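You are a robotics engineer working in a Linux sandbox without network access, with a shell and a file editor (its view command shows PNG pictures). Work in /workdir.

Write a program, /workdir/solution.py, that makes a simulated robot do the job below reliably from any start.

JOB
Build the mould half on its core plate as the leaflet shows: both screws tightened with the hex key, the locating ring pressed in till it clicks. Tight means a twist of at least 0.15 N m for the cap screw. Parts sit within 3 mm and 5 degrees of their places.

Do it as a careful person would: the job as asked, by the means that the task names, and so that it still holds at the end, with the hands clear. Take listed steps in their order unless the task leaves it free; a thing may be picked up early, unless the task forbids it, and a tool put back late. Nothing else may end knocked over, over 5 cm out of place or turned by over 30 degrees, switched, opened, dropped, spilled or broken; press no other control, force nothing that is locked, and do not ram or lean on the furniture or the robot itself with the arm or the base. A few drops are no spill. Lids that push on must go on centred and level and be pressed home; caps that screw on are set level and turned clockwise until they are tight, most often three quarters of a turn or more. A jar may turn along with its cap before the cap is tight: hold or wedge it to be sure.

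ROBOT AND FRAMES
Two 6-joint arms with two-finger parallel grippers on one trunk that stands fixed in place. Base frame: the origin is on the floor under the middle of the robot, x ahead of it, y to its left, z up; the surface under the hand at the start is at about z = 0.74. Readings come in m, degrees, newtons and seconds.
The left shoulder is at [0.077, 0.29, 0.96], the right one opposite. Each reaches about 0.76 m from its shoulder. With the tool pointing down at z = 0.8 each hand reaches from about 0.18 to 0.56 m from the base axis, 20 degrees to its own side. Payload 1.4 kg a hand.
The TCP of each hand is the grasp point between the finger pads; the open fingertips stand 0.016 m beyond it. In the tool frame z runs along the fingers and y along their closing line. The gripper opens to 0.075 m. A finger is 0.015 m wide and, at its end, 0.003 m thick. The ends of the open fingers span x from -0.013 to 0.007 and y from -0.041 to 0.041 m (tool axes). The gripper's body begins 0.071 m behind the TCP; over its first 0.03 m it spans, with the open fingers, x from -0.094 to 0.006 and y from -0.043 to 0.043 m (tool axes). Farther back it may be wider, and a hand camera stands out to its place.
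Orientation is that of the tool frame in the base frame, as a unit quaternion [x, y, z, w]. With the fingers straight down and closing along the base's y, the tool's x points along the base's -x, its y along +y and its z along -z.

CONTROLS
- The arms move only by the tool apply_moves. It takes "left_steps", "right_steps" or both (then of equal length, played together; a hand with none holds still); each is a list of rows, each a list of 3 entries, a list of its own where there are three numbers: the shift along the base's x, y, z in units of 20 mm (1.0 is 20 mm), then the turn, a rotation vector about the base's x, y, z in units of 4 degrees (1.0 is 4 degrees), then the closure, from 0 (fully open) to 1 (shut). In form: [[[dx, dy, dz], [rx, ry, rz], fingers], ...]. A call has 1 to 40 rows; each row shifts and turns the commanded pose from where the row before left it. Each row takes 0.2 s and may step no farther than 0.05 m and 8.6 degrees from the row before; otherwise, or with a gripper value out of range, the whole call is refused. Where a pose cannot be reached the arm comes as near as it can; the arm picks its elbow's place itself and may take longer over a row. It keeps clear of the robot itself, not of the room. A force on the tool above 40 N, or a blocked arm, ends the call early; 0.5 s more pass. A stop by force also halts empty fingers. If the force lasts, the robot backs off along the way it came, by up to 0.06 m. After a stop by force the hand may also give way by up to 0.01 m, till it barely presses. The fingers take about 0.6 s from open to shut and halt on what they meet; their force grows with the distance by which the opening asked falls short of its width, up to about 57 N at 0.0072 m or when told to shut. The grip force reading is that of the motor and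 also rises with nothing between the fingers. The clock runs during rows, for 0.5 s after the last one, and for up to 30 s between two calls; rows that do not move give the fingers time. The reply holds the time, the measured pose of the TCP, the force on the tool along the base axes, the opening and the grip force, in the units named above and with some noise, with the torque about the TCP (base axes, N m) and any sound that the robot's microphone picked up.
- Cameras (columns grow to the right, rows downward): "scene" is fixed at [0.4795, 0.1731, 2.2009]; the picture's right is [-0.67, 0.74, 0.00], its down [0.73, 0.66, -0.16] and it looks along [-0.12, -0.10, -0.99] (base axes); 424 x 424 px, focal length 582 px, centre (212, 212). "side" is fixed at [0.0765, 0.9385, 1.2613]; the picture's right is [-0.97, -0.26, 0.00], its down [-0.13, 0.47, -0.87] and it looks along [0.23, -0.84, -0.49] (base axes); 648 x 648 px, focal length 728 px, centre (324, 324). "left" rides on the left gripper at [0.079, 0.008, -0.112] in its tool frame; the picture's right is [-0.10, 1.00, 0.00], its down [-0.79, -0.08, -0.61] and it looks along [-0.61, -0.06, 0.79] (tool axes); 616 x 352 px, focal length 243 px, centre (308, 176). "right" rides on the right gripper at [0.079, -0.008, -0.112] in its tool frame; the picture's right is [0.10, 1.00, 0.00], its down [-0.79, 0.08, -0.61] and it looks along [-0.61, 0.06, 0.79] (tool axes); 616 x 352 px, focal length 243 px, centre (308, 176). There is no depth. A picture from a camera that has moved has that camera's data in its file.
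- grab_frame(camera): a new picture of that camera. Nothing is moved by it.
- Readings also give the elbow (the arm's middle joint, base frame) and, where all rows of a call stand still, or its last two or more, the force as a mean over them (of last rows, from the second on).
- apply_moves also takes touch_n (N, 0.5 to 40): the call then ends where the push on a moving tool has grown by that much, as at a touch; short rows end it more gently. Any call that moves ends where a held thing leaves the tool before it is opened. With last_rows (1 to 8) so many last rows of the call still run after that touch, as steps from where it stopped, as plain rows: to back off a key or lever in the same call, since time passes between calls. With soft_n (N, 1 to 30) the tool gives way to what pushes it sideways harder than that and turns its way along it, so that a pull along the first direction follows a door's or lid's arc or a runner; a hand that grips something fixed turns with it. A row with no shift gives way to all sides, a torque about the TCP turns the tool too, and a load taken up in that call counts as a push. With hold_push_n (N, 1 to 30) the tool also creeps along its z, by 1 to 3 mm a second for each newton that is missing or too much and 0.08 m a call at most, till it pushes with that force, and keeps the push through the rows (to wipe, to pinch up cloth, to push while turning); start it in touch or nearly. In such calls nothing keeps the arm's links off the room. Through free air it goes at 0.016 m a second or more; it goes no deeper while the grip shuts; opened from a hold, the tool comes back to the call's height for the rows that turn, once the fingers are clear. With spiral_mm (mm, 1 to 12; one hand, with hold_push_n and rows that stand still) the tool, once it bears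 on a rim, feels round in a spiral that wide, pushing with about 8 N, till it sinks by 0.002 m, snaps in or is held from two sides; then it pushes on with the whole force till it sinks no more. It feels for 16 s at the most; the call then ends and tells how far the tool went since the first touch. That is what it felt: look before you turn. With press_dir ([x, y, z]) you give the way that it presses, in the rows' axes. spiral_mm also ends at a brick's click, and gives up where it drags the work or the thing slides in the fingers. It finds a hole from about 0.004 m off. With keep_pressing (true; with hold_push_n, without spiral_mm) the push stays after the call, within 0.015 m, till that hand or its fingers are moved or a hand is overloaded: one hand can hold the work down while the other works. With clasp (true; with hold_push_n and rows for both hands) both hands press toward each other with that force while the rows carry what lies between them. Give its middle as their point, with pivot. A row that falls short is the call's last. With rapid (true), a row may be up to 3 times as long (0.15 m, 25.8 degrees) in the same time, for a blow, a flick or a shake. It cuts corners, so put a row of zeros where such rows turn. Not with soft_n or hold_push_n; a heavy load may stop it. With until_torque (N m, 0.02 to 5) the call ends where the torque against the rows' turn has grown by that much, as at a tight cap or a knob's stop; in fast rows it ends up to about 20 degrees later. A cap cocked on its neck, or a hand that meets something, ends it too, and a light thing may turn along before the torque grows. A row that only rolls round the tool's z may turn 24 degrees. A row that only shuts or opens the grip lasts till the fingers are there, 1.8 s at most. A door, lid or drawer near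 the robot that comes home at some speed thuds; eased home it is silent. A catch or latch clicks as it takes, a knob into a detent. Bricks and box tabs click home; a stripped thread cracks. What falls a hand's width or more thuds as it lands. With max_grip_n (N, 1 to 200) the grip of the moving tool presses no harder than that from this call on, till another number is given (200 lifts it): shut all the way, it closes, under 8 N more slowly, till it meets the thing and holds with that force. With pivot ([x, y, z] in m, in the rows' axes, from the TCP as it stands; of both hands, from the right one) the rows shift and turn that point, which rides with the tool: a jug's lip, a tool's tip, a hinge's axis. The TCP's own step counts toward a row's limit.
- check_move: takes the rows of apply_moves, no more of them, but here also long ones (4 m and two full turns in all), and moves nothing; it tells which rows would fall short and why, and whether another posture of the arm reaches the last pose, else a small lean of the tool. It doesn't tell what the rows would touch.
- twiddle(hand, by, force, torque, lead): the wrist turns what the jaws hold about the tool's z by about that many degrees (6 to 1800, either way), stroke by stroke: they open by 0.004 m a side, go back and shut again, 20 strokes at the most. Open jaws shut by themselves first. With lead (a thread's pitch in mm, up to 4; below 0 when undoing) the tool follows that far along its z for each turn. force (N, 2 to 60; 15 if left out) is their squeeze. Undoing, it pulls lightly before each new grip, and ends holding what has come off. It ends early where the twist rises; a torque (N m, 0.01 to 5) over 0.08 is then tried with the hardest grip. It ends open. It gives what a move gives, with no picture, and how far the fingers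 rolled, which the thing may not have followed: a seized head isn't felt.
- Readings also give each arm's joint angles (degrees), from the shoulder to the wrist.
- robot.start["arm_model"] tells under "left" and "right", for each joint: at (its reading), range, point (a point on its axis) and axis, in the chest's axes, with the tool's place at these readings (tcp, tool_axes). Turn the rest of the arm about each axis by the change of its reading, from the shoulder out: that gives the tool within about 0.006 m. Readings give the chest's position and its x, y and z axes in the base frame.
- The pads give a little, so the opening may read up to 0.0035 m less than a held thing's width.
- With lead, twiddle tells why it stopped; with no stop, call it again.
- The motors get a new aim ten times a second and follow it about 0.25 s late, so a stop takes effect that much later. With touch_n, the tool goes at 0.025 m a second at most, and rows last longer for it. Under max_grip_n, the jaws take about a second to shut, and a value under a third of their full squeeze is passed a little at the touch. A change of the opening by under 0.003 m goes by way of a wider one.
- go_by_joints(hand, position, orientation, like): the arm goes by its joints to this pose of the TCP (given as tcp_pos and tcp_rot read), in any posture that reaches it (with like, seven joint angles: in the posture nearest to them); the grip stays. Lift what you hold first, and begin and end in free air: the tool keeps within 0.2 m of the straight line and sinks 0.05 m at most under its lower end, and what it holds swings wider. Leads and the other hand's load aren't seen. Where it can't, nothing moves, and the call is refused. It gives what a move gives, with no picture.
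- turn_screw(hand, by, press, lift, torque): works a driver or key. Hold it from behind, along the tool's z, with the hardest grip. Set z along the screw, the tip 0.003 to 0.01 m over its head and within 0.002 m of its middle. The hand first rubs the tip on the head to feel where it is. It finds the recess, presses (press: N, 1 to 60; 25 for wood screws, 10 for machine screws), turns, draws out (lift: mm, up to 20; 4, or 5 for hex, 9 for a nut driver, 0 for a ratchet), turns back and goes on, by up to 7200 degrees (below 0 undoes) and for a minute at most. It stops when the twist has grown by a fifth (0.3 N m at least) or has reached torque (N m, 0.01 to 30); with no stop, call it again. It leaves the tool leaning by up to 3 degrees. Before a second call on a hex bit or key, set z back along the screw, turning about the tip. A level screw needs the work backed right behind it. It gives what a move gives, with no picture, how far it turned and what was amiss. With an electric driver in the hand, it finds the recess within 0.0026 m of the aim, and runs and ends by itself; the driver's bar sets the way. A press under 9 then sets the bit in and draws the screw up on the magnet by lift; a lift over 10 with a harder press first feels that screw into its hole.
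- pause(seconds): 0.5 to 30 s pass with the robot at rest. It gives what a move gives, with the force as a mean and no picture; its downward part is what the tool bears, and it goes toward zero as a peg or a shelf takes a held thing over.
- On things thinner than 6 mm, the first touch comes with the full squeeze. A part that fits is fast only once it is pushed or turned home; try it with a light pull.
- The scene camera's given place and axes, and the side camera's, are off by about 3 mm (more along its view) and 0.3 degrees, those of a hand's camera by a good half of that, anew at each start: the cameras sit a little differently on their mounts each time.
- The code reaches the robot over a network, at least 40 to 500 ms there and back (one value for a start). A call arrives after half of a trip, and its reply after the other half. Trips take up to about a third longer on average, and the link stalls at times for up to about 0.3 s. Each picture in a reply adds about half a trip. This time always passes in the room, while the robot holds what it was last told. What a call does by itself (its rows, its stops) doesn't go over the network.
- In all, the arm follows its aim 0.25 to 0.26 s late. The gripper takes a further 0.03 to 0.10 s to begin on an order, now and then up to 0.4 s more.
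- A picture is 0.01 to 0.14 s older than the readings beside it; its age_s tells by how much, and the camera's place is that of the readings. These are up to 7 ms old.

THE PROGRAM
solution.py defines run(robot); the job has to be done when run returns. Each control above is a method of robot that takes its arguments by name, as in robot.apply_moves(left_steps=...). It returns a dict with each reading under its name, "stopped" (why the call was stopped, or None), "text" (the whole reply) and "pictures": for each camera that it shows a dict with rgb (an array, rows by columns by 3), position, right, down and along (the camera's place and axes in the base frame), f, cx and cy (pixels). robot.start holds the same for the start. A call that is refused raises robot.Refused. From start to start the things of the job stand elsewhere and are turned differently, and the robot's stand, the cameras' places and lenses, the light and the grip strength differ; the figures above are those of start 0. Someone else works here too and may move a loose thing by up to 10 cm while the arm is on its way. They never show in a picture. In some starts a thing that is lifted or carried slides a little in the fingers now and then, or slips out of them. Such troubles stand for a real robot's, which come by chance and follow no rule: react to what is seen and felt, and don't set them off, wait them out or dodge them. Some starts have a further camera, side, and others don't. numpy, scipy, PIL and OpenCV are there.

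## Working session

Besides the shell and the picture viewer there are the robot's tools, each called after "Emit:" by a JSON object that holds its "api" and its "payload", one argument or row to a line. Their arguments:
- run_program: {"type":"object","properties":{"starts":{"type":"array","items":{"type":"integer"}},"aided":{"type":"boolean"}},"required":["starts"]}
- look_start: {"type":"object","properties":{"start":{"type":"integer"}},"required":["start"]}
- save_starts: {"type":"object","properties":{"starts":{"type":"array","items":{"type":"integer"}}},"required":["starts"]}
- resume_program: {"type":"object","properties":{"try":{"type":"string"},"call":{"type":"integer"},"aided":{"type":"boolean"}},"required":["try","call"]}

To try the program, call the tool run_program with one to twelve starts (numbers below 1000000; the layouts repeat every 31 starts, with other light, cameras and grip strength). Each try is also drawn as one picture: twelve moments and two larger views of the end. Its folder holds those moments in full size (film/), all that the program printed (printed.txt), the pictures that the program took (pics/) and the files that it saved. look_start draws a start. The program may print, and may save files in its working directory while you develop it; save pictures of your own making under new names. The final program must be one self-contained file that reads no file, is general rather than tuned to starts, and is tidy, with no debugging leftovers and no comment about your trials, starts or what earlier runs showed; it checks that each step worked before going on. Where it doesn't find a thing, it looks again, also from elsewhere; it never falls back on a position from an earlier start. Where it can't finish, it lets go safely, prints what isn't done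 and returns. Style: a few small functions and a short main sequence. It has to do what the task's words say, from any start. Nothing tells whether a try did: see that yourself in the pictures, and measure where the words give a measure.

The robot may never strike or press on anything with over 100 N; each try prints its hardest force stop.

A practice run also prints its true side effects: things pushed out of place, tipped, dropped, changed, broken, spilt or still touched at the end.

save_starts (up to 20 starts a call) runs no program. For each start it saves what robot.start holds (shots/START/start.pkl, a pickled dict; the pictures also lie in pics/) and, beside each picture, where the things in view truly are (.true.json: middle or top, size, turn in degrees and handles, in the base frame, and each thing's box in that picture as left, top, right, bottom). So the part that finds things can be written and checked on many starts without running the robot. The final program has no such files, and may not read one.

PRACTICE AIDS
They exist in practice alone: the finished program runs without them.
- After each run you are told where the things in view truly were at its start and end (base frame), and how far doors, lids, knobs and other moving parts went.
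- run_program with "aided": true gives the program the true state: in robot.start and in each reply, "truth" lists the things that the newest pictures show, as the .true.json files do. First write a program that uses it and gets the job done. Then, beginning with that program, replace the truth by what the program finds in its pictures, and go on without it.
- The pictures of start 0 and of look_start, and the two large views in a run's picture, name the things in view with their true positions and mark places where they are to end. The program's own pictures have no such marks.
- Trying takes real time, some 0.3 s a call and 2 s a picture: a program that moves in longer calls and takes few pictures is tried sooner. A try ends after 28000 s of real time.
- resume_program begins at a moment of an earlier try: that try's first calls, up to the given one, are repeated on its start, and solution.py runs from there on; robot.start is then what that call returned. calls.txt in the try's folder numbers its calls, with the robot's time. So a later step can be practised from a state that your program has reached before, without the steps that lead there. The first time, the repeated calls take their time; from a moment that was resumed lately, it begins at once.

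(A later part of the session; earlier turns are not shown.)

```bash
cd /workdir; cat src/a_geometry.py src/c_belief.py
```

```text
"""Builds the mould half on its core plate.

One filter keeps the places of all things and the errors of both arms, from edges
in the pictures. Lengths are in mm, angles in degrees, poses are 4 x 4 matrices.
"""
import collections
import functools
import itertools

import cv2
import numpy as np
from numpy.linalg import inv, norm
from scipy.ndimage import map_coordinates
from scipy.spatial import ConvexHull
from scipy.spatial.transform import Rotation

X, Y, Z = range(3)
BOTH = (1, -1)
RAD = np.pi / 180
TABLE = 740.0
RANDOM = np.random.default_rng(0)


class Trouble(Exception):
    """A step did not work."""


class Moved(Trouble):
    """Things do not stand as they were thought to."""


class Stopped(Trouble):
    """A move ended early."""


# ---------------------------------------------------------------- poses

def shift(x=0.0, y=0.0, z=0.0):
    pose = np.zeros(np.broadcast(x, y, z).shape + (4, 4)) + np.eye(4)
    pose[..., X, 3], pose[..., Y, 3], pose[..., Z, 3] = x, y, z
    return pose


def turn(axis, degrees):
    angle = np.radians(degrees)
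    pose = np.zeros(angle.shape + (4, 4)) + np.eye(4)
    i, j = (axis + 1) % 3, (axis + 2) % 3
    pose[..., i, i] = pose[..., j, j] = np.cos(angle)
    pose[..., j, i], pose[..., i, j] = np.sin(angle), -np.sin(angle)
    return pose


def twist(step):
    """The pose for a shift and a rotation vector."""
    step = np.asarray(step, float)
    pose = shift(*step[..., :3].T)
    pose[..., :3, :3] = Rotation.from_rotvec(step[..., 3:] * RAD).as_matrix()
    return pose


def gap(start, end):
    """The shift and rotation vector that lead from one pose to another, in the first one's axes."""
    step = inv(start) @ end
    return np.concatenate([step[..., :3, 3], Rotation.from_matrix(step[..., :3, :3]).as_rotvec() / RAD], -1)


def adjoint(pose):
    """Carries small twists from a pose's own axes into its parent's."""
    x, y, z = pose[:3, 3] * RAD
    matrix = np.zeros((6, 6))
    matrix[:3, :3] = matrix[3:, 3:] = pose[:3, :3]
    matrix[:3, 3:] = [[0, -z, y], [z, 0, -x], [-y, x, 0]] @ pose[:3, :3]
    return matrix


def spread_of(sigma, about=np.eye(4)):
    """The covariance of a pose that may be shifted along and turned about some axes, given in its own."""
    return adjoint(about) @ np.diag(np.square(sigma)) @ adjoint(about).T


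def level_axes(pose):
    """The base frame's axes at a pose's origin, in the pose's own axes."""
    return inv(pose) @ shift(*pose[:3, 3])


def rotate(pose, vectors):
    return vectors @ pose[..., :3, :3].swapaxes(-1, -2)


def carry(pose, points):
    return rotate(pose, points) + pose[..., None, :3, 3]


# ---------------------------------------------------------------- shapes
# An edge point is a row: place, direction, and the radius of the rod whose outline it is.

def line(start, end, radius=0.0):
    way = np.subtract(end, start, dtype=float)
    count = max(1, round(norm(way)))
    places = start + np.outer((np.arange(count) + 0.5) / count, way)
    return np.c_[places, np.tile([*way / norm(way), radius], (count, 1))]


def circle(x, y, z, radius, count=None):
    angle = np.linspace(0, 2 * np.pi, count or round(6.3 * radius), endpoint=False)
    cos, sin, zero = np.cos(angle), np.sin(angle), 0 * angle
    return np.c_[x + radius * cos, y + radius * sin, z + zero, -sin, cos, zero, zero]


def holes(spots, z, radius):
    return [circle(x, y, z, radius) for x, y in spots]


def box(length, width, low, high, x=0.0, y=0.0):
    """A solid: its corners and its edges."""
    corners = np.array([(x + i * length / 2, y + j * width / 2, z) for i in BOTH for j in BOTH for z in (low, high)])
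    return corners, [line(a, b) for a, b in itertools.combinations(corners, 2) if np.sum(a != b) == 1]


def rounded(solid, radius):
    """A box grown all round by a radius; only its outline shows."""
    ways = np.array([way for way in itertools.product((-1, 0, 1), repeat=3) if any(way)])
    corners = solid[0][:, None] + radius * ways / norm(ways, axis=1, keepdims=True)
    return corners.reshape(-1, 3), [edge + np.eye(7)[6] * side * radius for edge in solid[1] for side in BOTH]


def rod(radius, low, high, x=0.0, y=0.0):
    corners = np.vstack([circle(x, y, z, radius, 12)[:, :3] for z in (low, high)])
    sides = [line((x, y, low), (x, y, high), side * radius) for side in BOTH]
    return corners, sides + [circle(x, y, z, radius) for z in (low, high)]


class Shape:
    """Convex solids with further edges drawn on them; the origin is the middle of the foot."""

    def __init__(self, solids, marks=()):
        self.solids = [np.array(corners, float) for corners, _ in solids]
        self.corners = np.vstack(self.solids)
        self.size, self.top = np.ptp(self.corners, axis=0), self.corners[:, Z].max()
        edges = [edge for _, some in solids for edge in some] + list(marks)
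        self.edges = np.random.default_rng(0).permutation(np.vstack(edges))
        self.body = RANDOM.dirichlet(np.full(len(self.solids[0]), 2 / len(self.solids[0])), 150) @ self.solids[0]
        self.body[::2, Z] = self.solids[0][:, Z].max()
        planes = [np.unique(ConvexHull(c).equations.round(4), axis=0) for c in self.solids]
        self.planes = np.stack([np.resize(p, (max(map(len, planes)), 4)) for p in planes], 1).astype('f4')

    def hides(self, eye, points, margin):
        """Which points this shape, grown by a margin, hides from an eye (all in its own axes)."""
        slope = self.planes[..., :3] @ (points - eye).T.astype('f4') + 1e-9
        reach = (margin - self.planes @ np.r_[eye, 1]).astype('f4')[..., None] / slope
        enters, leaves = np.where(slope < 0, reach, 0).max(0), np.where(slope > 0, reach, 1).min(0)
        return (enters < leaves).any(0)

    def facing(self, eye, count):
        """Of so many edge points, those that the shape turns to an eye."""
        edges = self.edges[:count].copy()
        aside = np.cross(edges[:, 3:6], edges[:, :3] - eye)
        room = (aside ** 2).sum(1) - edges[:, 6] ** 2
        edges[:, :3] += aside * (edges[:, 6] / np.sqrt(np.maximum(room, 1)))[:, None]
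        return edges[(room > edges[:, 6] ** 2) & ~self.hides(eye, edges[:, :3], -0.1)]


CENTRE = [(0, 0)]
CAVITIES = [(17 * i, 16 * j) for i in BOTH for j in BOTH]
GUIDES = [(46 * i, 0) for i in BOTH]
PILLARS = [(74 * i, 18 * j) for i in BOTH for j in BOTH]
THREADS = [(74 * i, 0) for i in BOTH]


def leaflet_shape():
    """A sheet with a printed grid; it leans back along x from its lower edge."""
    def spot(up, across, back=0):
        return up * 0.5 + back, 210 - across, up * 0.866 + 2
    steps = np.linspace(0, 304, 12)
    strips = [([spot(up, across, back) for up in pair for across in (0, 420) for back in (0, 0.1)], [])
              for pair in zip(steps, steps[1:])]
    rows = [line(spot(up, 0), spot(up, 420)) for up in (0, 98, 187, 273, 304)]
    sides = [line(spot(0, across), spot(304, across)) for across in (0, 420)]
    columns = [line(spot(98, across), spot(273, across)) for across in (88, 168, 249, 330)]
    return Shape(strips, rows + 2 * sides + columns)


# hue: the middle of a coloured thing's hues; seats: where it goes on the core plate; gates: the heights over
# its seat at which it enters a hole; falls: how it may lie after a fall.
Kind = collections.namedtuple('Kind', 'shape hue pinches seats gates falls', defaults=(None, (), (), (), ()))
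# Where the fingers may take a thing: its width there, the height of their tips, the tool's yaw and shifts.
Pinch = collections.namedtuple('Pinch', 'width height yaw offsets', defaults=(0, (0,)))


def seats(spots, z):
    return [shift(x, y, z) for x, y in spots]


def plate(length, height, marks, hue, level, gate):
    pinch = Pinch(56, 0.8, 0, (0, 12, -12, 25, -25, 40, -40))
    return Kind(Shape([box(length, 56, 0, height)], marks), hue, [pinch], seats(CENTRE, level), [gate])


def bolt(head, shank, neck, top, hue, places, gates):
    lying = turn(Y, 90 - (head - shank) / neck / RAD)
    return Kind(Shape([rod(head, neck, top), rod(shank, 1.6, neck)]), hue, [Pinch(12, top - 11.5)], places, gates, [lying])


KINDS = {
    'leaflet': Kind(leaflet_shape()),
    'core plate': Kind(Shape([box(180, 90, 0, 24)] + [rod(3.9, 24, 83.5, *s) for s in GUIDES]
                             + [rod(3.9, 24, 93.5, *s) for s in PILLARS],
                             holes(CAVITIES, 24, 11.2) + holes(CENTRE, 24, 3) + holes(THREADS, 24, 3.6))),
    'rack': Kind(Shape([box(210, 80, 0, 36, 90, 24)])),
    'clamp plate': plate(180, 12, holes(PILLARS + THREADS, 12, 4.6) + holes(CENTRE, 12, 19.1), None, 86, 8),
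    'pin retainer': plate(116, 12, holes(GUIDES, 12, 4) + holes(CAVITIES + CENTRE, 12, 6.2), 2, 60, 24),
    'ejector plate': plate(116, 9, holes(GUIDES, 9, 4.1), 222, 72, 12),
    'support plate': plate(116, 10, holes(GUIDES, 10, 4) + holes(CAVITIES + CENTRE, 10, 3.15), None, 24, 60),
    'spacer block': Kind(Shape([box(24, 56, 0, 62)], [circle(0, y, z, 4.1) for y in (-18, 0, 18) for z in (0, 62)]), None,
                         [Pinch(56, 42), Pinch(24, 46, 90)], seats(THREADS, 24), [70], [turn(Y, 90), turn(X, 90)]),
    'locating ring': Kind(Shape([rod(18, 0, 11)], holes(CENTRE, 11, 8.4)), 42, [Pinch(36, 2)], seats(CENTRE, 93), [5]),
    'core insert': Kind(Shape([rod(10.8, 15.3, 22.6), rod(8.6, 0, 15.3)], holes(CENTRE, 22.6, 3.8) + holes(CENTRE, 0, 3.1)),
                        22, [Pinch(22, 12.5), Pinch(18, -1)], seats(CAVITIES, 1), [23, 15.5], [turn(Y, 82), turn(Y, 180)]),
    'return spring': Kind(Shape([rod(9.6, 0, 26)], holes(CENTRE, 26, 4.6) + holes(CENTRE, 0, 4.6)), 45,
                          [Pinch(19, 8)], seats(GUIDES, 34), [50], [turn(Y, 90)]),
    'sprue puller': bolt(5.7, 2.85, 51, 57, 44, seats(CENTRE, 15), [57, 50, 19]),
    'ejector pin': bolt(5.6, 2.85, 63, 69, None, seats(CAVITIES, 3), [69, 62, 31, 21]),
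    'cap screw': bolt(6.1, 3.6, 81.2, 88.9, None, seats(THREADS, 23.5), [74.5, 62.5]),
    'hex key': Kind(Shape([rounded(box(61.7, 8, 74.6, 84), 4), rod(3.2, 1, 70.6)]), 18,
                    [Pinch(16, 64, 0, (0, -10)), Pinch(70, 69, 90)], (), [30], [turn(X, 86.5)]),
}
RACK_PLACES = {'ejector pin': seats([(0, 0), (45, 0), (90, 0), (135, 0)], 6), 'sprue puller': seats([(180, 0)], 6),
               'cap screw': seats([(22.5, 48), (67.5, 48)], 6), 'hex key': seats([(140, 48)], 6)}


def joined(items):
    """One shape from several with their poses."""
    return Shape([(carry(pose, corners), []) for shape, pose in items for corners in shape.solids],
                 [np.c_[carry(pose, shape.edges[:, :3]), rotate(pose, shape.edges[:, 3:6]), shape.edges[:, 6]]
                  for shape, pose in items])


# ---------------------------------------------------------------- what is believed

class Belief:
    """The joint covariance of all unknowns."""

    def __init__(self):
        self.unknowns, self.cov = [], np.zeros((0, 0))

    def correct(self, jacobian, spread, step, gain):
        link = self.cov @ jacobian.T @ inv(spread)
        self.cov -= link @ (spread - inv(inv(spread) + gain)) @ link.T
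        self.cov = (self.cov + self.cov.T) / 2
        steps = (link @ step).reshape(-1, 6)
        for unknown, numbers, pose in zip(self.unknowns, steps, twist(steps)):
            unknown.nudge(numbers, pose)


class Unknown:
    """Six estimated numbers."""

    def __init__(self, belief, sigma, value=0.0):
        self.belief, self.value = belief, np.zeros(6) + value
        self.slots = slice(len(belief.cov), len(belief.cov) + 6)
        belief.unknowns.append(self)
        belief.cov = np.pad(belief.cov, (0, 6))
        self.doubt(spread_of(sigma))

    def doubt(self, spread, keep=1.0):
        """Keeps so much of what is known and adds new uncertainty."""
        cov, keep = self.belief.cov, np.ones(6) * keep
        self.value *= keep
        cov[self.slots] *= keep[:, None]
        cov[:, self.slots] *= keep
        cov[self.slots, self.slots] += spread

    def nudge(self, numbers, _):
        self.value += numbers


class Frame(Unknown):
    """An estimated pose, relative to a parent or to the robot's base frame."""

    def __init__(self, belief, sigma, local, parent=None):
        super().__init__(belief, sigma)
        self.local, self.parent = local, parent

    def nudge(self, _, pose):
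        self.local = self.local @ pose

    @property
    def pose(self):
        return self.parent.pose @ self.local if self.parent else self.local

    def jacobian(self):
        matrix = self.parent.jacobian() if self.parent else np.zeros((6, len(self.belief.cov)))
        matrix[:, self.slots] = adjoint(self.pose)
        return matrix

    def relative_to(self, other):
        """How the unknowns move this frame, in its own axes, against another one."""
        return adjoint(inv(self.pose)) @ (self.jacobian() - (other.jacobian() if other else 0))

    def attach(self, parent):
        """Gives it another parent, where it is."""
        matrix, cov = self.relative_to(parent), self.belief.cov
        cov[self.slots] = matrix @ cov
        cov[:, self.slots] = cov @ matrix.T
        self.local, self.parent = inv(parent.pose) @ self.pose if parent else self.pose, parent

    def rebase(self, axes):
        """Gives it other axes, where it is."""
        matrix, cov = adjoint(inv(axes)), self.belief.cov
        cov[self.slots] = matrix @ cov[self.slots]
        cov[:, self.slots] = cov[:, self.slots] @ matrix.T
        self.local = self.local @ axes

    def put(self, parent, local, spread):
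        self.parent, self.local = parent, local
        self.doubt(spread, keep=0)


class Thing(Frame):
    """A thing of the job. Its holes are those on the rack and the core plate in which it may stand."""

    def __init__(self, belief, name, kind):
        super().__init__(belief, np.ones(6), np.eye(4))
        self.name, self.kind, self.shape = name, kind, kind.shape
        self.lost, self.fallen, self.fitted = True, False, False
        self.seen, self.match, self.holes = None, None, {}
        self.round = abs(self.shape.size[X] - self.shape.size[Y]) < 0.1
        self.flat = self.shape.size[X] > 8 * self.shape.top
        self.symmetries = turn(Z, np.arange(0, 360, 15 if self.round else 180))

    @property
    def known(self):
        return not self.lost and getattr(self.parent, 'known', True)

    @property
    def upright(self):
        return self.pose[Z, Z] > 0.9

    def lose(self):
        """It may have fallen anywhere near its last place."""
        self.attach(None)
        self.lost = self.fallen = True

    def sits(self, base, seat, slack=2.5):
        """Whether it is in a seat, at most so far above its floor."""
        x, y, z = (self.local - seat)[:3, 3]
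        return not self.lost and self.parent is base and np.hypot(x, y) < 2.5 and z < slack

    def resting(self, attitude):
        """Its pose on a level at the origin."""
        return shift(z=-carry(attitude, self.shape.corners)[:, Z].min()) @ attitude

    def rests(self, toppled):
        """The ways in which it may rest on a level; the things from the rack cannot stand."""
        attitudes = [np.eye(4), *(self.kind.falls if toppled else ())]
        return [self.resting(attitude) for attitude in attitudes[self.name in RACK_PLACES:]]


# ---------------------------------------------------------------- the arms' geometry

JOINT_AXES = Z, Y, Y, Y, X, Z
JOINT_STEPS = shift(), shift(20), shift(z=264), shift(-60, 0, 245), shift(z=74), shift()
JOINT_LOW, JOINT_HIGH = np.array([-125, -60, 14, -88, -88, -118]), np.array([125, 118, 170, 88, 88, 118])
WRIST_TO_TCP = shift(44.3, 0, 166.2)
OPENING = 75.0


def links(joints):
    """The poses of the six joints and of the tool, from the shoulder."""
    poses = [np.eye(4)]
    for axis, step, angle in zip(JOINT_AXES, JOINT_STEPS, np.moveaxis(joints, -1, 0)):
        poses.append(poses[-1] @ step @ turn(axis, angle))
    return poses[1:] + [poses[-1] @ WRIST_TO_TCP]


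def solve(pose):
    """The joint angles for tool poses given from the shoulder."""
    x, y, z = np.moveaxis((pose @ inv(WRIST_TO_TCP))[..., :3, 3], -1, 0)
    swing = np.arctan2(y, x)
    axes = turn(Z, -swing / RAD) @ pose
    pitch = np.arctan2(axes[..., X, Z], axes[..., Z, Z]) % (2 * np.pi)
    out, up = np.hypot(x, y) - 74 * np.sin(pitch) - 20, z - 74 * np.cos(pitch)
    upper, lower = 264, np.hypot(245, 60)
    bend = np.arccos(np.clip((out ** 2 + up ** 2 - upper ** 2 - lower ** 2) / (2 * upper * lower), -1, 1))
    lean = np.arctan2(out, up) - np.arctan2(lower * np.sin(bend), upper + lower * np.cos(bend))
    elbow = bend + np.arctan2(60, 245)
    wrist = -np.arcsin(np.clip(axes[..., Y, Z], -1, 1)), np.arctan2(axes[..., Y, X], axes[..., Y, Y])
    return np.stack([swing, lean, elbow, pitch - lean - elbow, *wrist], -1) / RAD


def screws(poses):
    """The twist that a degree of each joint gives."""
    return np.transpose([adjoint(pose)[:, 3 + axis] for pose, axis in zip(poses, JOINT_AXES)])


def weight_torques(joints):
    """The torques of the arm's own weight, in N m."""
    poses = np.array(links(joints)[:6])
    places = poses[:, :3, 3]
    middles = (places + np.r_[places[1:], carry(poses[5], np.array([[0, 0, 140]]))]) / 2
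    masses = np.array([0, 1.5, 1.0, 0.47, 0.4, 0.7])
    moments = np.cross([masses[i:] @ (middles[i:] - places[i]) for i in range(6)], [0, 0, -9.81e-3])
    return (moments * poses[range(6), :3, JOINT_AXES]).sum(1)


@functools.lru_cache(maxsize=None)
def gripper_shape(opening):
    """The fingers and the gripper's body in tool axes, with the edges that the hand's camera sees."""
    profile = [(16, -7.5, 2.7), (13.5, -9.5, 3.2), (4, -16, 5), (-8, -24, 7.7), (-25, -36, 13.8), (-55, -68, 25.5)]
    solids, marks = [], []
    for side in BOTH:
        rings = [[(x, side * (opening / 2 + y), z) for x, y in ((back, 0), (back, thick), (6, thick), (6, 0))]
                 for z, back, thick in profile]
        solids += [(np.vstack(rings[:4]), []), (np.vstack(rings[3:]), [])]
        marks += [line(a[2], b[2]) for a, b in zip(rings, rings[1:])]
        rear = [(x, side * (opening / 2 + y), z) for x, y, z in FINGER_REAR]
        marks += [line(a, b) for a, b in zip(rear, rear[1:])]
    solids += [(box(100, max(opening + 52, 90), -101, -55, -44)[0], [])]
    return Shape(solids, marks)


FINGER_REAR = [(0, 0.6, 19), (-8, 1.2, 19), (-18, 2.3, 17), (-40, 2.3, -18)]


class Tool:
    """Where a gripper truly is: the joint readings with their estimated errors."""
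    PLAY = np.array([0.11, 0.03, 0.03, 0.06, 0.06, 0.06])

    def __init__(self, belief, side):
        self.shoulder = shift(60, 300 * side, 960)
        self.base = Frame(belief, (13, 4, 3, 0.4, 0.6, 0.1), self.shoulder @ turn(Y, -0.8))
        self.offset = Unknown(belief, (1.2, 0.9, 0.9, 2.2, 2.2, 3))
        self.sag = Unknown(belief, (0.001, 0.03, 0.04, 0.15, 0.2, 0.2), (0, 0.04, 0.09, 0.35, 0.5, 0.3))
        self.play = Unknown(belief, self.PLAY)
        self.joints = self.torques = np.zeros(6)
        self.known = None, None

    def read(self, joints):
        keep = 0.9 * np.exp(-abs(joints - self.joints) / (0.5, 8, 8, 8, 2, 2))
        self.play.doubt(spread_of(self.PLAY * np.sqrt(1 - keep ** 2)), keep)
        self.joints, self.torques = joints, weight_torques(joints)

    def links(self):
        joints = self.joints + self.offset.value + self.sag.value * self.torques + self.play.value
        if not np.array_equal(joints, self.known[0]):
            self.known = joints, np.array(links(joints))
        return self.base.pose @ self.known[1]

    @property
    def pose(self):
        return self.links()[-1]

    def jacobian(self):
        matrix, twists = self.base.jacobian(), screws(self.links())
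        matrix[:, self.offset.slots] = matrix[:, self.play.slots] = twists
        matrix[:, self.sag.slots] = twists * self.torques
        return matrix

    def errors(self, joints):
        return self.offset.value + self.sag.value * weight_torques(joints) + self.play.value

    def pose_at(self, joints):
        return self.base.pose @ links(joints + self.errors(joints))[-1]

    def joints_for(self, poses):
        """The joint readings at which the tool truly has these poses, which lie near each other."""
        joints = solve(inv(self.base.pose) @ poses)
        return joints - self.errors(np.median(joints.reshape(-1, 6), 0) - self.offset.value)
```

```bash
cd /workdir; cat src/b_vision.py | head -5; echo ......; wc -c src/*; cat src/f_arm.py src/g_world.py
```

```text
# ---------------------------------------------------------------- pictures

class Picture:
    """A camera's picture. Pixels are complex numbers; poses are given in the camera's axes."""

......
10642 src/a_geometry.py
 8866 src/b_vision.py
 9701 src/c_belief.py
 5862 src/d_find.py
 4388 src/e_terrain.py
 9283 src/f_arm.py
14241 src/g_world.py
 5821 src/h_plan.py
13800 src/i_handle.py
 6004 src/j_screw.py
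 3418 src/k_main.py
92026 total
# ---------------------------------------------------------------- moving an arm

class Arm:
    """One arm. Poses are true poses of the tool; joint angles are as the motors read them."""
    STIFFNESS = np.array([80, 80, 80, 40, 10, 10]) * RAD
    LAG = np.array([0.19, 0.36, 0.29, 0.22, 0.18, 0.22])

    def __init__(self, world, name, side):
        self.world, self.name, self.side = world, name, side
        self.tool = Tool(world.belief, side)
        self.mount = shift(79.1, 8 * side, -112.4) @ turn(Z, 90 + 5.6 * side) @ turn(X, -37.73)
        self.camera = Frame(world.belief, (2, 2, 2.5, 0.2, 0.2, 0.2), self.mount, self.tool)
        self.parking = solve(turn(Z, 75 * side) @ shift(270, 0, 50) @ turn(Y, 170))
        self.fingers = Thing(world.belief, 'fingers', Kind(gripper_shape(OPENING)))
        self.fingers.put(self.tool, twist((0.25, 0, -2.33, 0, -0.25, 0)), spread_of(np.full(6, 0.02)))
        self.held, self.hold, self.closure, self.bias = None, None, 0.0, np.zeros(3)
        self.note(world.robot.start)
        self.aim, self.lead = self.tool.joints, np.zeros(6)

    def note(self, reply):
        pose = shift(*np.multiply(reply[self.name + '_tcp_pos'], 1000) + self.bias)
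        pose[:3, :3] = Rotation.from_quat(reply[self.name + '_tcp_rot']).as_matrix()
        self.tool.read(solve(inv(self.tool.shoulder) @ pose))
        self.opening, self.reply = 1000 * reply[self.name + '_gripper_width'], reply

    def note_camera(self, picture):
        """Takes the joint angles from a picture's data, and brings later readings in line with them."""
        pose = picture.told @ inv(self.mount)
        self.bias += 0.3 * (pose[:3, 3] - np.multiply(self.reply[self.name + '_tcp_pos'], 1000) - self.bias)
        self.tool.read(solve(inv(self.tool.shoulder) @ pose))

    def bodies(self):
        """The shapes of the arm with their poses."""
        poses = self.tool.links()
        return [(gripper_shape(round(self.opening)), poses[-1])] + [(s, poses[i]) for i, s in LINK_SHAPES.items()]

    def rows(self, path, leading):
        """The rows for a path; leading, each joint is sent ahead by as much as its friction holds it back."""
        orders = [self.aim + self.lead]
        for joints in path:
            self.lead = leading * np.clip(self.lead + 5 * (joints - self.aim), -self.LAG, self.LAG)
            self.aim = joints
            step = gap(links(orders[-1])[-1], links(joints + self.lead)[-1])
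            pieces = int(max(norm(step[:3]) / 48, norm(step[3:]) / 8.4))
            orders += list(np.linspace(orders[-1], joints + self.lead, 2 + pieces + pieces // 2)[1:])
        poses = links(np.array(orders))[-1]
        shifts = np.diff(poses[:, :3, 3], axis=0) / 20
        turns = Rotation.from_matrix((poses[1:] @ inv(poses[:-1]))[:, :3, :3]).as_rotvec() / RAD / 4
        return [[a, b, self.closure] for a, b in zip(shifts.tolist(), turns.tolist())]

    def follow(self, path, leading=True, **options):
        """Runs through joint angles, a row for each."""
        rows = self.rows(np.clip(path, JOINT_LOW - 1, JOINT_HIGH + 1), leading)
        for first in range(0, len(rows), 40):
            self.note(self.world.robot.apply_moves(**{self.name + '_steps': rows[first:first + 40]}, **options))
            self.world.sounds += str(self.reply.get('heard', ''))
            log('  HEARD', self.reply['heard']) if 'heard' in self.reply else 0
            cramped = "the robot's body" in self.reply['text']
            if self.reply['stopped'] or cramped:
                self.aim, self.lead = self.tool.joints, np.zeros(6)
            if self.held and (self.opening < self.hold.width - 7 or 'left the tool' in self.reply['text']):
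                thing, self.held = self.held, None
                thing.lose()
                log('  SLIP', thing.pose[:3, 3], self.reply['stopped'])
                raise Trouble(f'the {thing.name} slipped out of the fingers')
            if self.reply['stopped']:
                raise Stopped(f"the {self.name} arm was {self.reply['stopped']}")
            if cramped:
                self.world.beam = shift(4) @ self.world.beam
                raise Moved(f"the {self.name} arm needs more room from the robot's body")

    def settle(self, path, swing=0.7):
        """Follows a path in free air and rocks the joints at its end, so that friction leaves them on their aim."""
        rocking = np.outer(swing * np.array([1, -0.85, 0.7, -0.55, 0.4, -0.25, 0, 0]), (1, 1, -1, 1.5, 1.5, 1.5))
        self.follow(np.vstack([path, path[-1] + rocking]), leading=False)
        miss = self.tool.joints - self.aim
        self.aim = self.aim + miss * np.clip(abs(miss) / 0.5, 0.3, 1)

    def relax(self):
        """Takes all push off the tool."""
        self.follow([self.tool.joints], leading=False)

    def grip(self, opening):
        self.closure = float(np.clip(1 - opening / OPENING, 0, 1))
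        self.follow([self.aim] * 3, leading=False)

    def strain(self, poses):
        return strain(solve(inv(self.tool.base.pose) @ poses) - self.tool.offset.value)

    def price(self, poses, terrain, opening=OPENING):
        """How bad each pose is for this arm; 1000 or more where it cannot be taken."""
        total = self.strain(poses)
        fine = total < 1000
        total[fine] += terrain.cost(poses[fine], hand_points(round(opening), self.side))
        return total

    def points(self):
        """Points on the hand and on what it holds, in tool axes."""
        points = hand_points(round(self.opening), self.side)
        return np.vstack([points, carry(self.held.local, self.held.shape.edges[:200, :3])]) if self.held else points

    def route(self, goal):
        """A clear path to given joint angles, high over the table unless it is short."""
        terrain, points = self.world.terrain(), self.points()
        ends = np.array([self.tool.pose_at(self.aim), self.tool.pose_at(goal)])
        clearance = carry(ends, points)[..., Z].min(1) - TABLE
        ways, options = [[self.aim, goal]] if norm((ends[1] - ends[0])[:2, 3]) < 30 else [], []
        for level, shrink in ((115, 1), (140, 1), (180, 1), (140, 0.85), (200, 0.85), (260, 0.7), (300, 1)):
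            vias = inv(self.tool.base.pose) @ shift(z=np.maximum(level - clearance, 0) * [[0.3], [0.6], [1]]) @ ends
            vias[2, :, :2, 3] *= shrink
            vias = np.clip(solve(vias) - self.tool.errors(goal), JOINT_LOW + (2, 2, 8, 1, 2, 2), JOINT_HIGH - 1)
            ways.append([self.aim, *vias[:, 0], *vias[::-1, 1], goal])
        for corners in ways:
            poses = shift(z=-6) @ self.tool.base.pose @ links(glide(corners, 10) + self.tool.errors(goal))[-1]
            away = norm((poses[:, None] - ends)[..., :3, 3], axis=2).min(1) > 8
            options.append((terrain.cost(poses[away], points).sum() + 2 * len(options), corners))
            if options[-1][0] < 8:
                break
        price, corners = min(options, key=lambda option: option[0])
        log('  route', len(options), price) if price > 500 else None
        if price >= 4000:
            raise Trouble(f'the {self.name} arm finds no clear way')
        return glide(corners, 30 if self.held else 42)

    def travel(self, pose, settle=False):
        """Goes to a pose through free air, with the other arm out of the way."""
        for other in self.world.arms:
            if other is not self:
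                other.park()
        path = self.route(self.tool.joints_for(pose))
        if settle:
            self.settle(path)
        else:
            self.follow(np.vstack([path, path[-1]]), leading=False)
            miss = self.tool.joints - self.aim
            self.aim = self.aim + miss - np.clip(miss, -0.8, 0.8)

    def straight(self, pose, pace):
        """The path along a straight line to a pose."""
        steps = np.outer((0.75, 0.5, 0.25, 0), gap(pose, self.tool.pose_at(self.aim)))
        return glide([self.aim] + [self.tool.joints_for(via) for via in pose @ twist(steps)], pace)

    def rise(self, height, pace=8):
        self.follow(self.straight(shift(z=height) @ self.tool.pose_at(self.aim), pace))

    def draw_clear(self):
        """Rises till the hand and what it holds are above all that stands near them."""
        points, terrain = carry(self.tool.pose, self.points()), self.world.terrain()
        depth = (terrain.height(points, 2) + 12 - points[:, Z]).max()
        if depth > 0:
            self.relax()
            self.rise(min(depth, 100) + 6, 5)

    def lower(self, pose):
        """Goes straight down to a pose and makes up for the joints' lag."""
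        self.follow(self.straight(pose, 4))
        for _ in range(3):
            if 0.8 < (self.tool.pose - pose)[Z, 3] < 5:
                self.follow([self.aim + self.tool.joints_for(pose) - self.tool.joints])

    def pressing(self, joints, point, force):
        """The aim at which the soft joints, held at these angles, press a point down with so many newtons."""
        twists = adjoint(shift(*-point)) @ screws(self.tool.base.pose @ np.array(links(joints + self.tool.errors(joints))))
        return joints - force * twists[Z] / RAD / 1000 / self.STIFFNESS

    def park(self):
        if abs(self.aim - self.parking).max() > 3:
            self.follow(self.route(self.parking), leading=False)


# ---------------------------------------------------------------- the world as seen

ON_TABLE = (5, 5, 0.1, 0.05, 0.05, 4)
IN_HOLE = spread_of((0.3, 0.3, 0.4, 0.6, 0.6, 1))
# A sudden change that a thing may have undergone: its likeliest twist, and a covariance.
Jolt = collections.namedtuple('Jolt', 'step spread')


def along(way, farthest):
    """The jolt of a thing that has moved some distance one way."""
    step = np.r_[way, 0, 0, 0] * farthest
    return Jolt(0.55 * step, np.outer(step, step) / 11 + spread_of((0.2, 0.2, 0.2, 0.3, 0.3, 0.2)))


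def nudged(thing):
    """The jolt of a loose thing that has been pushed a little."""
    return Jolt(np.zeros(6), spread_of(freedom(thing), level_axes(thing.pose)))


def evidence(match):
    return (match.support - 0.45) * match.share if match else 0


class World:
    """The arms and the things, kept up to date from pictures."""

    def __init__(self, robot):
        self.robot, self.belief = robot, Belief()
        self.arms = [Arm(self, 'left', 1), Arm(self, 'right', -1)]
        self.overhead = Frame(self.belief, (3, 3, 5, 0.3, 0.3, 0.3), Picture(robot.start['pictures']['scene']).told)
        self.things = [Thing(self.belief, name, kind) for name, kind in KINDS.items() for _ in kind.seats or [None]]
        self.leaflet, self.core, self.rack = self.things[:3]
        self.beam, self.spots, self.sounds, self.setbacks = shift(2), [], '', 0
        for name, places in RACK_PLACES.items():
            for thing, place in zip(self.named(name), places):
                thing.put(self.rack, place, IN_HOLE + spread_of((0, 0, 0, 0.5, 0.5, 3)))
                thing.lost, thing.holes[self.rack] = False, place

    def named(self, name):
        return [thing for thing in self.things if thing.name == name]

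    def nearer_arm(self, spot):
        return min(self.arms, key=lambda arm: norm(arm.tool.shoulder[:3, 3] - spot))

    def known(self):
        return [thing for thing in self.things if thing.known]

    def missing(self):
        return [thing for thing in self.things if thing.lost]

    def terrain(self, *without):
        without += tuple(arm.held for arm in self.arms)
        return Terrain([(t.shape, t.pose) for t in self.known() if t not in without] + [(BEAM, self.beam)])

    def look(self, arm=None, doubted=None, jolts=(), discover=True):
        """Takes a picture with an arm's camera or the scene's, and learns from it."""
        name, camera = (arm.name, arm.camera) if arm else ('scene', self.overhead)
        picture = Picture(self.robot.grab_frame(camera=name)['pictures'][name])
        if arm:
            arm.note_camera(picture)
            if arm.opening > OPENING - 0.7:
                self.track(picture, camera, arm.fingers)
            if arm.held:
                arm.held.doubt(spread_of((0.05, 0.03, 0.1, 0.15, 0.15, 0.1), arm.hold.pinch))
                self.core.doubt(spread_of((0.15, 0.15, 0, 0, 0, 0.15)))
        self.note_blockers(picture, camera)
        picture.white, pose = table_colour(picture, camera.pose), camera.pose
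        scale = {t: picture.focal / norm((t.pose - pose)[:3, 3]) for t in self.known() if t is not self.leaflet}
        for thing in sorted(scale, key=lambda t: (t is doubted, -scale[t] * len(t.shape.edges))):
            near = scale[thing] > 0.55 or not arm
            thing.seen = self.track(picture, camera, thing, jolts if thing is doubted else ()) if near else None
            if thing.seen is False and not thing.parent and arm and discover:
                thing.lost, thing.fallen = True, len(self.spots) > 0
                log('  LOST', thing.name, np.array(thing.match[2:]))
            if norm(gap(pose, camera.pose)) > 3:
                pose = camera.pose
                self.note_blockers(picture, camera)
        if discover and self.leaflet.known and not len(self.spots):
            match = picture.match(self.leaflet.shape, inv(camera.pose) @ self.leaflet.pose, spread_of(ON_TABLE) + IN_HOLE, self.leaflet)
            self.leaflet.lost = evidence(match) < -0.1
            log('  LOST leaflet') if self.leaflet.lost else 0
        if discover and self.missing():
            self.revisit(picture, camera)
            self.discover(picture, camera)
        return picture

    def note_blockers(self, picture, camera):
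        picture.blockers, back = [], inv(camera.pose)
        for arm in self.arms:
            own = camera is arm.camera
            for shape, pose in arm.bodies()[:1] if own else arm.bodies():
                picture.block(arm, shape, back @ pose, 1.2 if own else 15)
        picture.block(self, BEAM, back, 8)
        for thing in self.known():
            picture.block(thing, thing.shape, back @ thing.pose, 8 if thing is self.leaflet else -0.6)

    def track(self, picture, camera, thing, jolts=()):
        """Fits a thing where it is expected: True if it is there, False if not, None if that can't be told."""
        pose, jacobian = inv(camera.pose) @ thing.pose, thing.relative_to(camera)
        ray = np.r_[inv(pose)[:3, 3], 0, 0, 0]
        blur = np.outer(ray, ray) * (0.25 * norm(ray) / picture.focal / thing.shape.size.max()) ** 2
        spread = jacobian @ self.belief.cov @ jacobian.T + blur + spread_of([norm(ray) / 2000] * 3 + [0.05] * 3)
        match, change = picture.match(thing.shape, pose, spread, thing), Jolt(np.zeros(6), 0)
        if match and not (jolts or thing.parent or thing.lost) and match.support < 0.55 < match.share:
            jolts = [nudged(thing)]
        for jolt in jolts:
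            other = picture.match(thing.shape, pose @ twist(jolt.step), spread + jolt.spread, thing)
            if evidence(other) > max(evidence(match), 0) + 0.06 and other.surprise < 12:
                log('  jolt', thing.name, other.step + jolt.step, np.array([match.support if match else 0, other.support]))
                match, change = other, jolt
        thing.match = match
        if not match:
            return None
        alike = isinstance(thing.parent, Tool) or looks_like(picture, thing, pose @ twist(change.step + match.step))
        needed = 0.7 if alike is False else 0.52 if thing.fallen or thing.lost else 0.31 + match.surprise / 150
        if match.surprise > 50 or match.support < needed:
            return False if match.share > 0.55 else None
        if thing.lost and not alike:
            return None
        thing.local = thing.local @ twist(change.step)
        thing.doubt(change.spread)
        self.belief.correct(jacobian, spread + change.spread, match.step, match.gain)
        return True if match.share > 0.15 else None

    def revisit(self, picture, camera):
        """Looks for missing things in the holes that they came from or were bound for."""
        for thing in self.missing():
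            for base, seat in thing.holes.items():
                near = picture.focal > 0.75 * norm((base.pose @ seat - camera.pose)[:3, 3])
                if near and thing.lost and base.known and not any(t.sits(base, seat, 99) for t in self.named(thing.name)):
                    spread = IN_HOLE + spread_of((0, 0, 0.5, 0, 0, 15 * (base is self.rack)))
                    thing.fallen = not self.adopt(picture, camera, thing, base, seat, spread, [along((0, 0, 1), thing.kind.gates[0])])

    def levels(self, thing):
        """The heights over the table at which a thing may have come to rest."""
        tops = [carry(t.pose, t.shape.solids[0])[:, Z].max() - TABLE for t in self.known()
                if t.shape.size[X] > 100 and t is not self.leaflet and norm((t.pose - thing.pose)[:2, 3]) < 300]
        return sorted({0, *np.round(tops)}) if thing.fallen else [0]

    def discover(self, picture, camera):
        """Looks for the things that are missing."""
        self.note_blockers(picture, camera)
        for owner, shape, back, _, _ in picture.blockers:
            picture.cover(shape, inv(back), owner in self.things[1:] and any(t.fallen for t in self.missing()))
        for name in dict.fromkeys(thing.name for thing in self.missing()):
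            spare = sorted((thing for thing in self.named(name) if thing.lost), key=lambda thing: not thing.fallen)
            load = [(thing.shape, thing.local) for thing in self.things if thing.parent is spare[0] and not thing.lost]
            shape = joined([(spare[0].shape, np.eye(4))] + load) if load else spare[0].shape
            rests = [shift(z=level) @ rest for level in self.levels(spare[0]) for rest in spare[0].rests(spare[0].fallen)]
            for thing, pose in zip(spare, sightings(picture, camera.pose, spare[0], shape, rests, self.terrain())):
                if self.adopt(picture, camera, thing, None, pose, spread_of(freedom(thing), level_axes(pose))):
                    self.note_blockers(picture, camera)
                    picture.cover(shape, inv(camera.pose) @ thing.pose)

    def adopt(self, picture, camera, thing, parent, local, spread, jolts=()):
        """Puts a missing thing at a place if the picture bears that out."""
        last = thing.pose
        thing.put(parent, local, spread)
        thing.seen = thing is self.leaflet or self.track(picture, camera, thing, jolts)
        log('  found' if thing.seen else '  not', thing.name, getattr(parent, 'name', ''), thing.pose[:3, 3], thing.pose[2, 2].round(1), thing.match and np.array(thing.match[2:]))
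        thing.lost = not thing.seen
        if thing.lost:
            thing.put(None, last, IN_HOLE)
        return thing.seen


def freedom(thing):
    """How well a resting thing's place is known at first sight: a plate that fell may lean on something."""
    return np.add(ON_TABLE, np.multiply((0, 0, 3, 2.5, 2.5, 0), thing.fallen and thing.flat))


def sightings(picture, camera, thing, shape, rests, terrain):
    """The poses at which a picture shows such a thing at rest, the clearest first."""
    found, free = [], freedom(thing) > 1
    for rest in rests:
        axes, level = level_axes(rest), TABLE + carry(rest, shape.corners)[:, Z].min()
        spread = spread_of(np.maximum(freedom(thing) * 0.8, (0, 0, 1, 0.4, 0.4, 0)), axes)
        for pose in guesses(picture, camera, shape, rest, lambda middles: abs(terrain.height(middles) - level) < 2.5):
            match = picture.match(shape, inv(camera) @ pose, spread)
            odd = 0.05 * (level > TABLE + 1) + 0.04 * (rest[Z, Z] < 0.9 and thing.name not in RACK_PLACES)
            score = match.support * match.share ** 0.3 - odd if match and match.share > 0.55 else 0
            if score > (0.42 if thing.name == 'leaflet' else 0.56):
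                pose = pose @ axes @ twist(adjoint(inv(axes)) @ match.step * free) @ inv(axes)
                taken = np.mean(terrain.height(carry(pose, shape.body)) > level + 2)
                if taken < 0.3 and looks_like(picture, thing, inv(camera) @ pose):
                    same_way = thing.name != 'core plate' or pose[:3, X] @ thing.pose[:3, X] > 0
                    found.append((score, pose if same_way else pose @ turn(Z, 180)))
    poses = [pose for _, pose in sorted(found, key=lambda item: -item[0])]
    middles = [carry(pose, shape.corners).mean(0) for pose in poses]
    return [pose for i, pose in enumerate(poses) if all(norm(middles[i] - m) > 0.9 * shape.size[Y] for m in middles[:i])]


def viewpoints(arm, spot, distances=(200, 250, 310)):
    """Poses, with their prices, from which an arm's camera has a free view of a spot."""
    heading = np.angle(complex(*(spot - arm.tool.shoulder[:3, 3])[:2])) / RAD
    yaw, tilt, bearing, distance = (a.ravel() for a in np.meshgrid(range(-90, 91, 30), (0, 15, 30, 45), (12, 22), distances))
    ahead = shift(distance * np.sin(bearing * RAD) - 79, 0, 112 - distance * np.cos(bearing * RAD))
    poses = shift(*spot) @ turn(Z, heading + yaw) @ turn(Y, 180 - tilt) @ ahead
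    prices = arm.price(shift(z=-25) @ poses, arm.world.terrain()) + strain(arm.tool.joints_for(poses))
    good = (prices < 5) & (poses[:, Z, 3] > TABLE + 140)
    return poses[good], prices[good]


def calibrate(arm, spot, count=6):
    """Looks at a spot from poses as different as can be, which shows the arm's errors."""
    poses, prices = viewpoints(arm, spot, (200, 250, 310, 380))
    if not len(poses):
        return
    joints = arm.tool.joints_for(poses)
    novelty = 1e4 - abs(joints[:, 5]) - 10 * prices - 0.2 * abs(poses[:, Z, 3] - TABLE - 180)
    for turn_number in range(min(count, len(poses))):
        best = novelty.argmax()
        arm.travel(poses[best], settle=not turn_number)
        arm.world.look(arm, discover=turn_number > 0)
        novelty = np.minimum(novelty, norm((joints - joints[best]) * (1, 1, 1, 1, 1, 0.5), axis=1))


def survey(arm, rings=((400, 12), (260, 0))):
    """Sweeps an arm's camera over its side of the table."""
    for way, (radius, tilt) in zip(itertools.cycle(BOTH), rings):
        for swing in (-40, -5, 30, 65)[::way]:
            pose = arm.tool.shoulder @ turn(Z, swing * arm.side) @ shift(radius, 0, -15) @ turn(Y, 180 - tilt)
            if arm.world.missing() and arm.price(pose[None], arm.world.terrain())[0] < 2.4:
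                arm.travel(pose)
                arm.world.look(arm)


def peer(world, spot, doubted=None, jolts=()):
    """Looks at a spot from near by with the nearer arm's camera, each time from elsewhere."""
    arm = world.nearer_arm(spot)
    poses, prices = viewpoints(arm, spot)
    if len(poses):
        arm.travel(poses[np.argmin(prices + poses[:, Z, 3] / 30 + RANDOM.uniform(0, 3, len(poses)))])
        world.look(arm, doubted, jolts)


def park_arms(world):
    for arm in world.arms:
        arm.park()


def search(world, found, spot=None):
    """Looks near a spot, from above and all over the table, until found() holds."""
    def from_above():
        park_arms(world)
        world.look()
    near = [] if spot is None else [functools.partial(peer, world, np.r_[spot[:2] + aside, TABLE])
                                    for aside in ((0, 0), (0, 0), (70, 70), (-70, 70), (-70, -70), (70, -70))]
    sweeps = [functools.partial(survey, arm, rings) for rings in (((400, 12), (260, 0)), ((480, 30), (330, 0), (190, -5)))
              for arm in world.arms]
    for attempt in near[:2] + [from_above] + near[2:] + sweeps:
        if not found():
            attempt()
```

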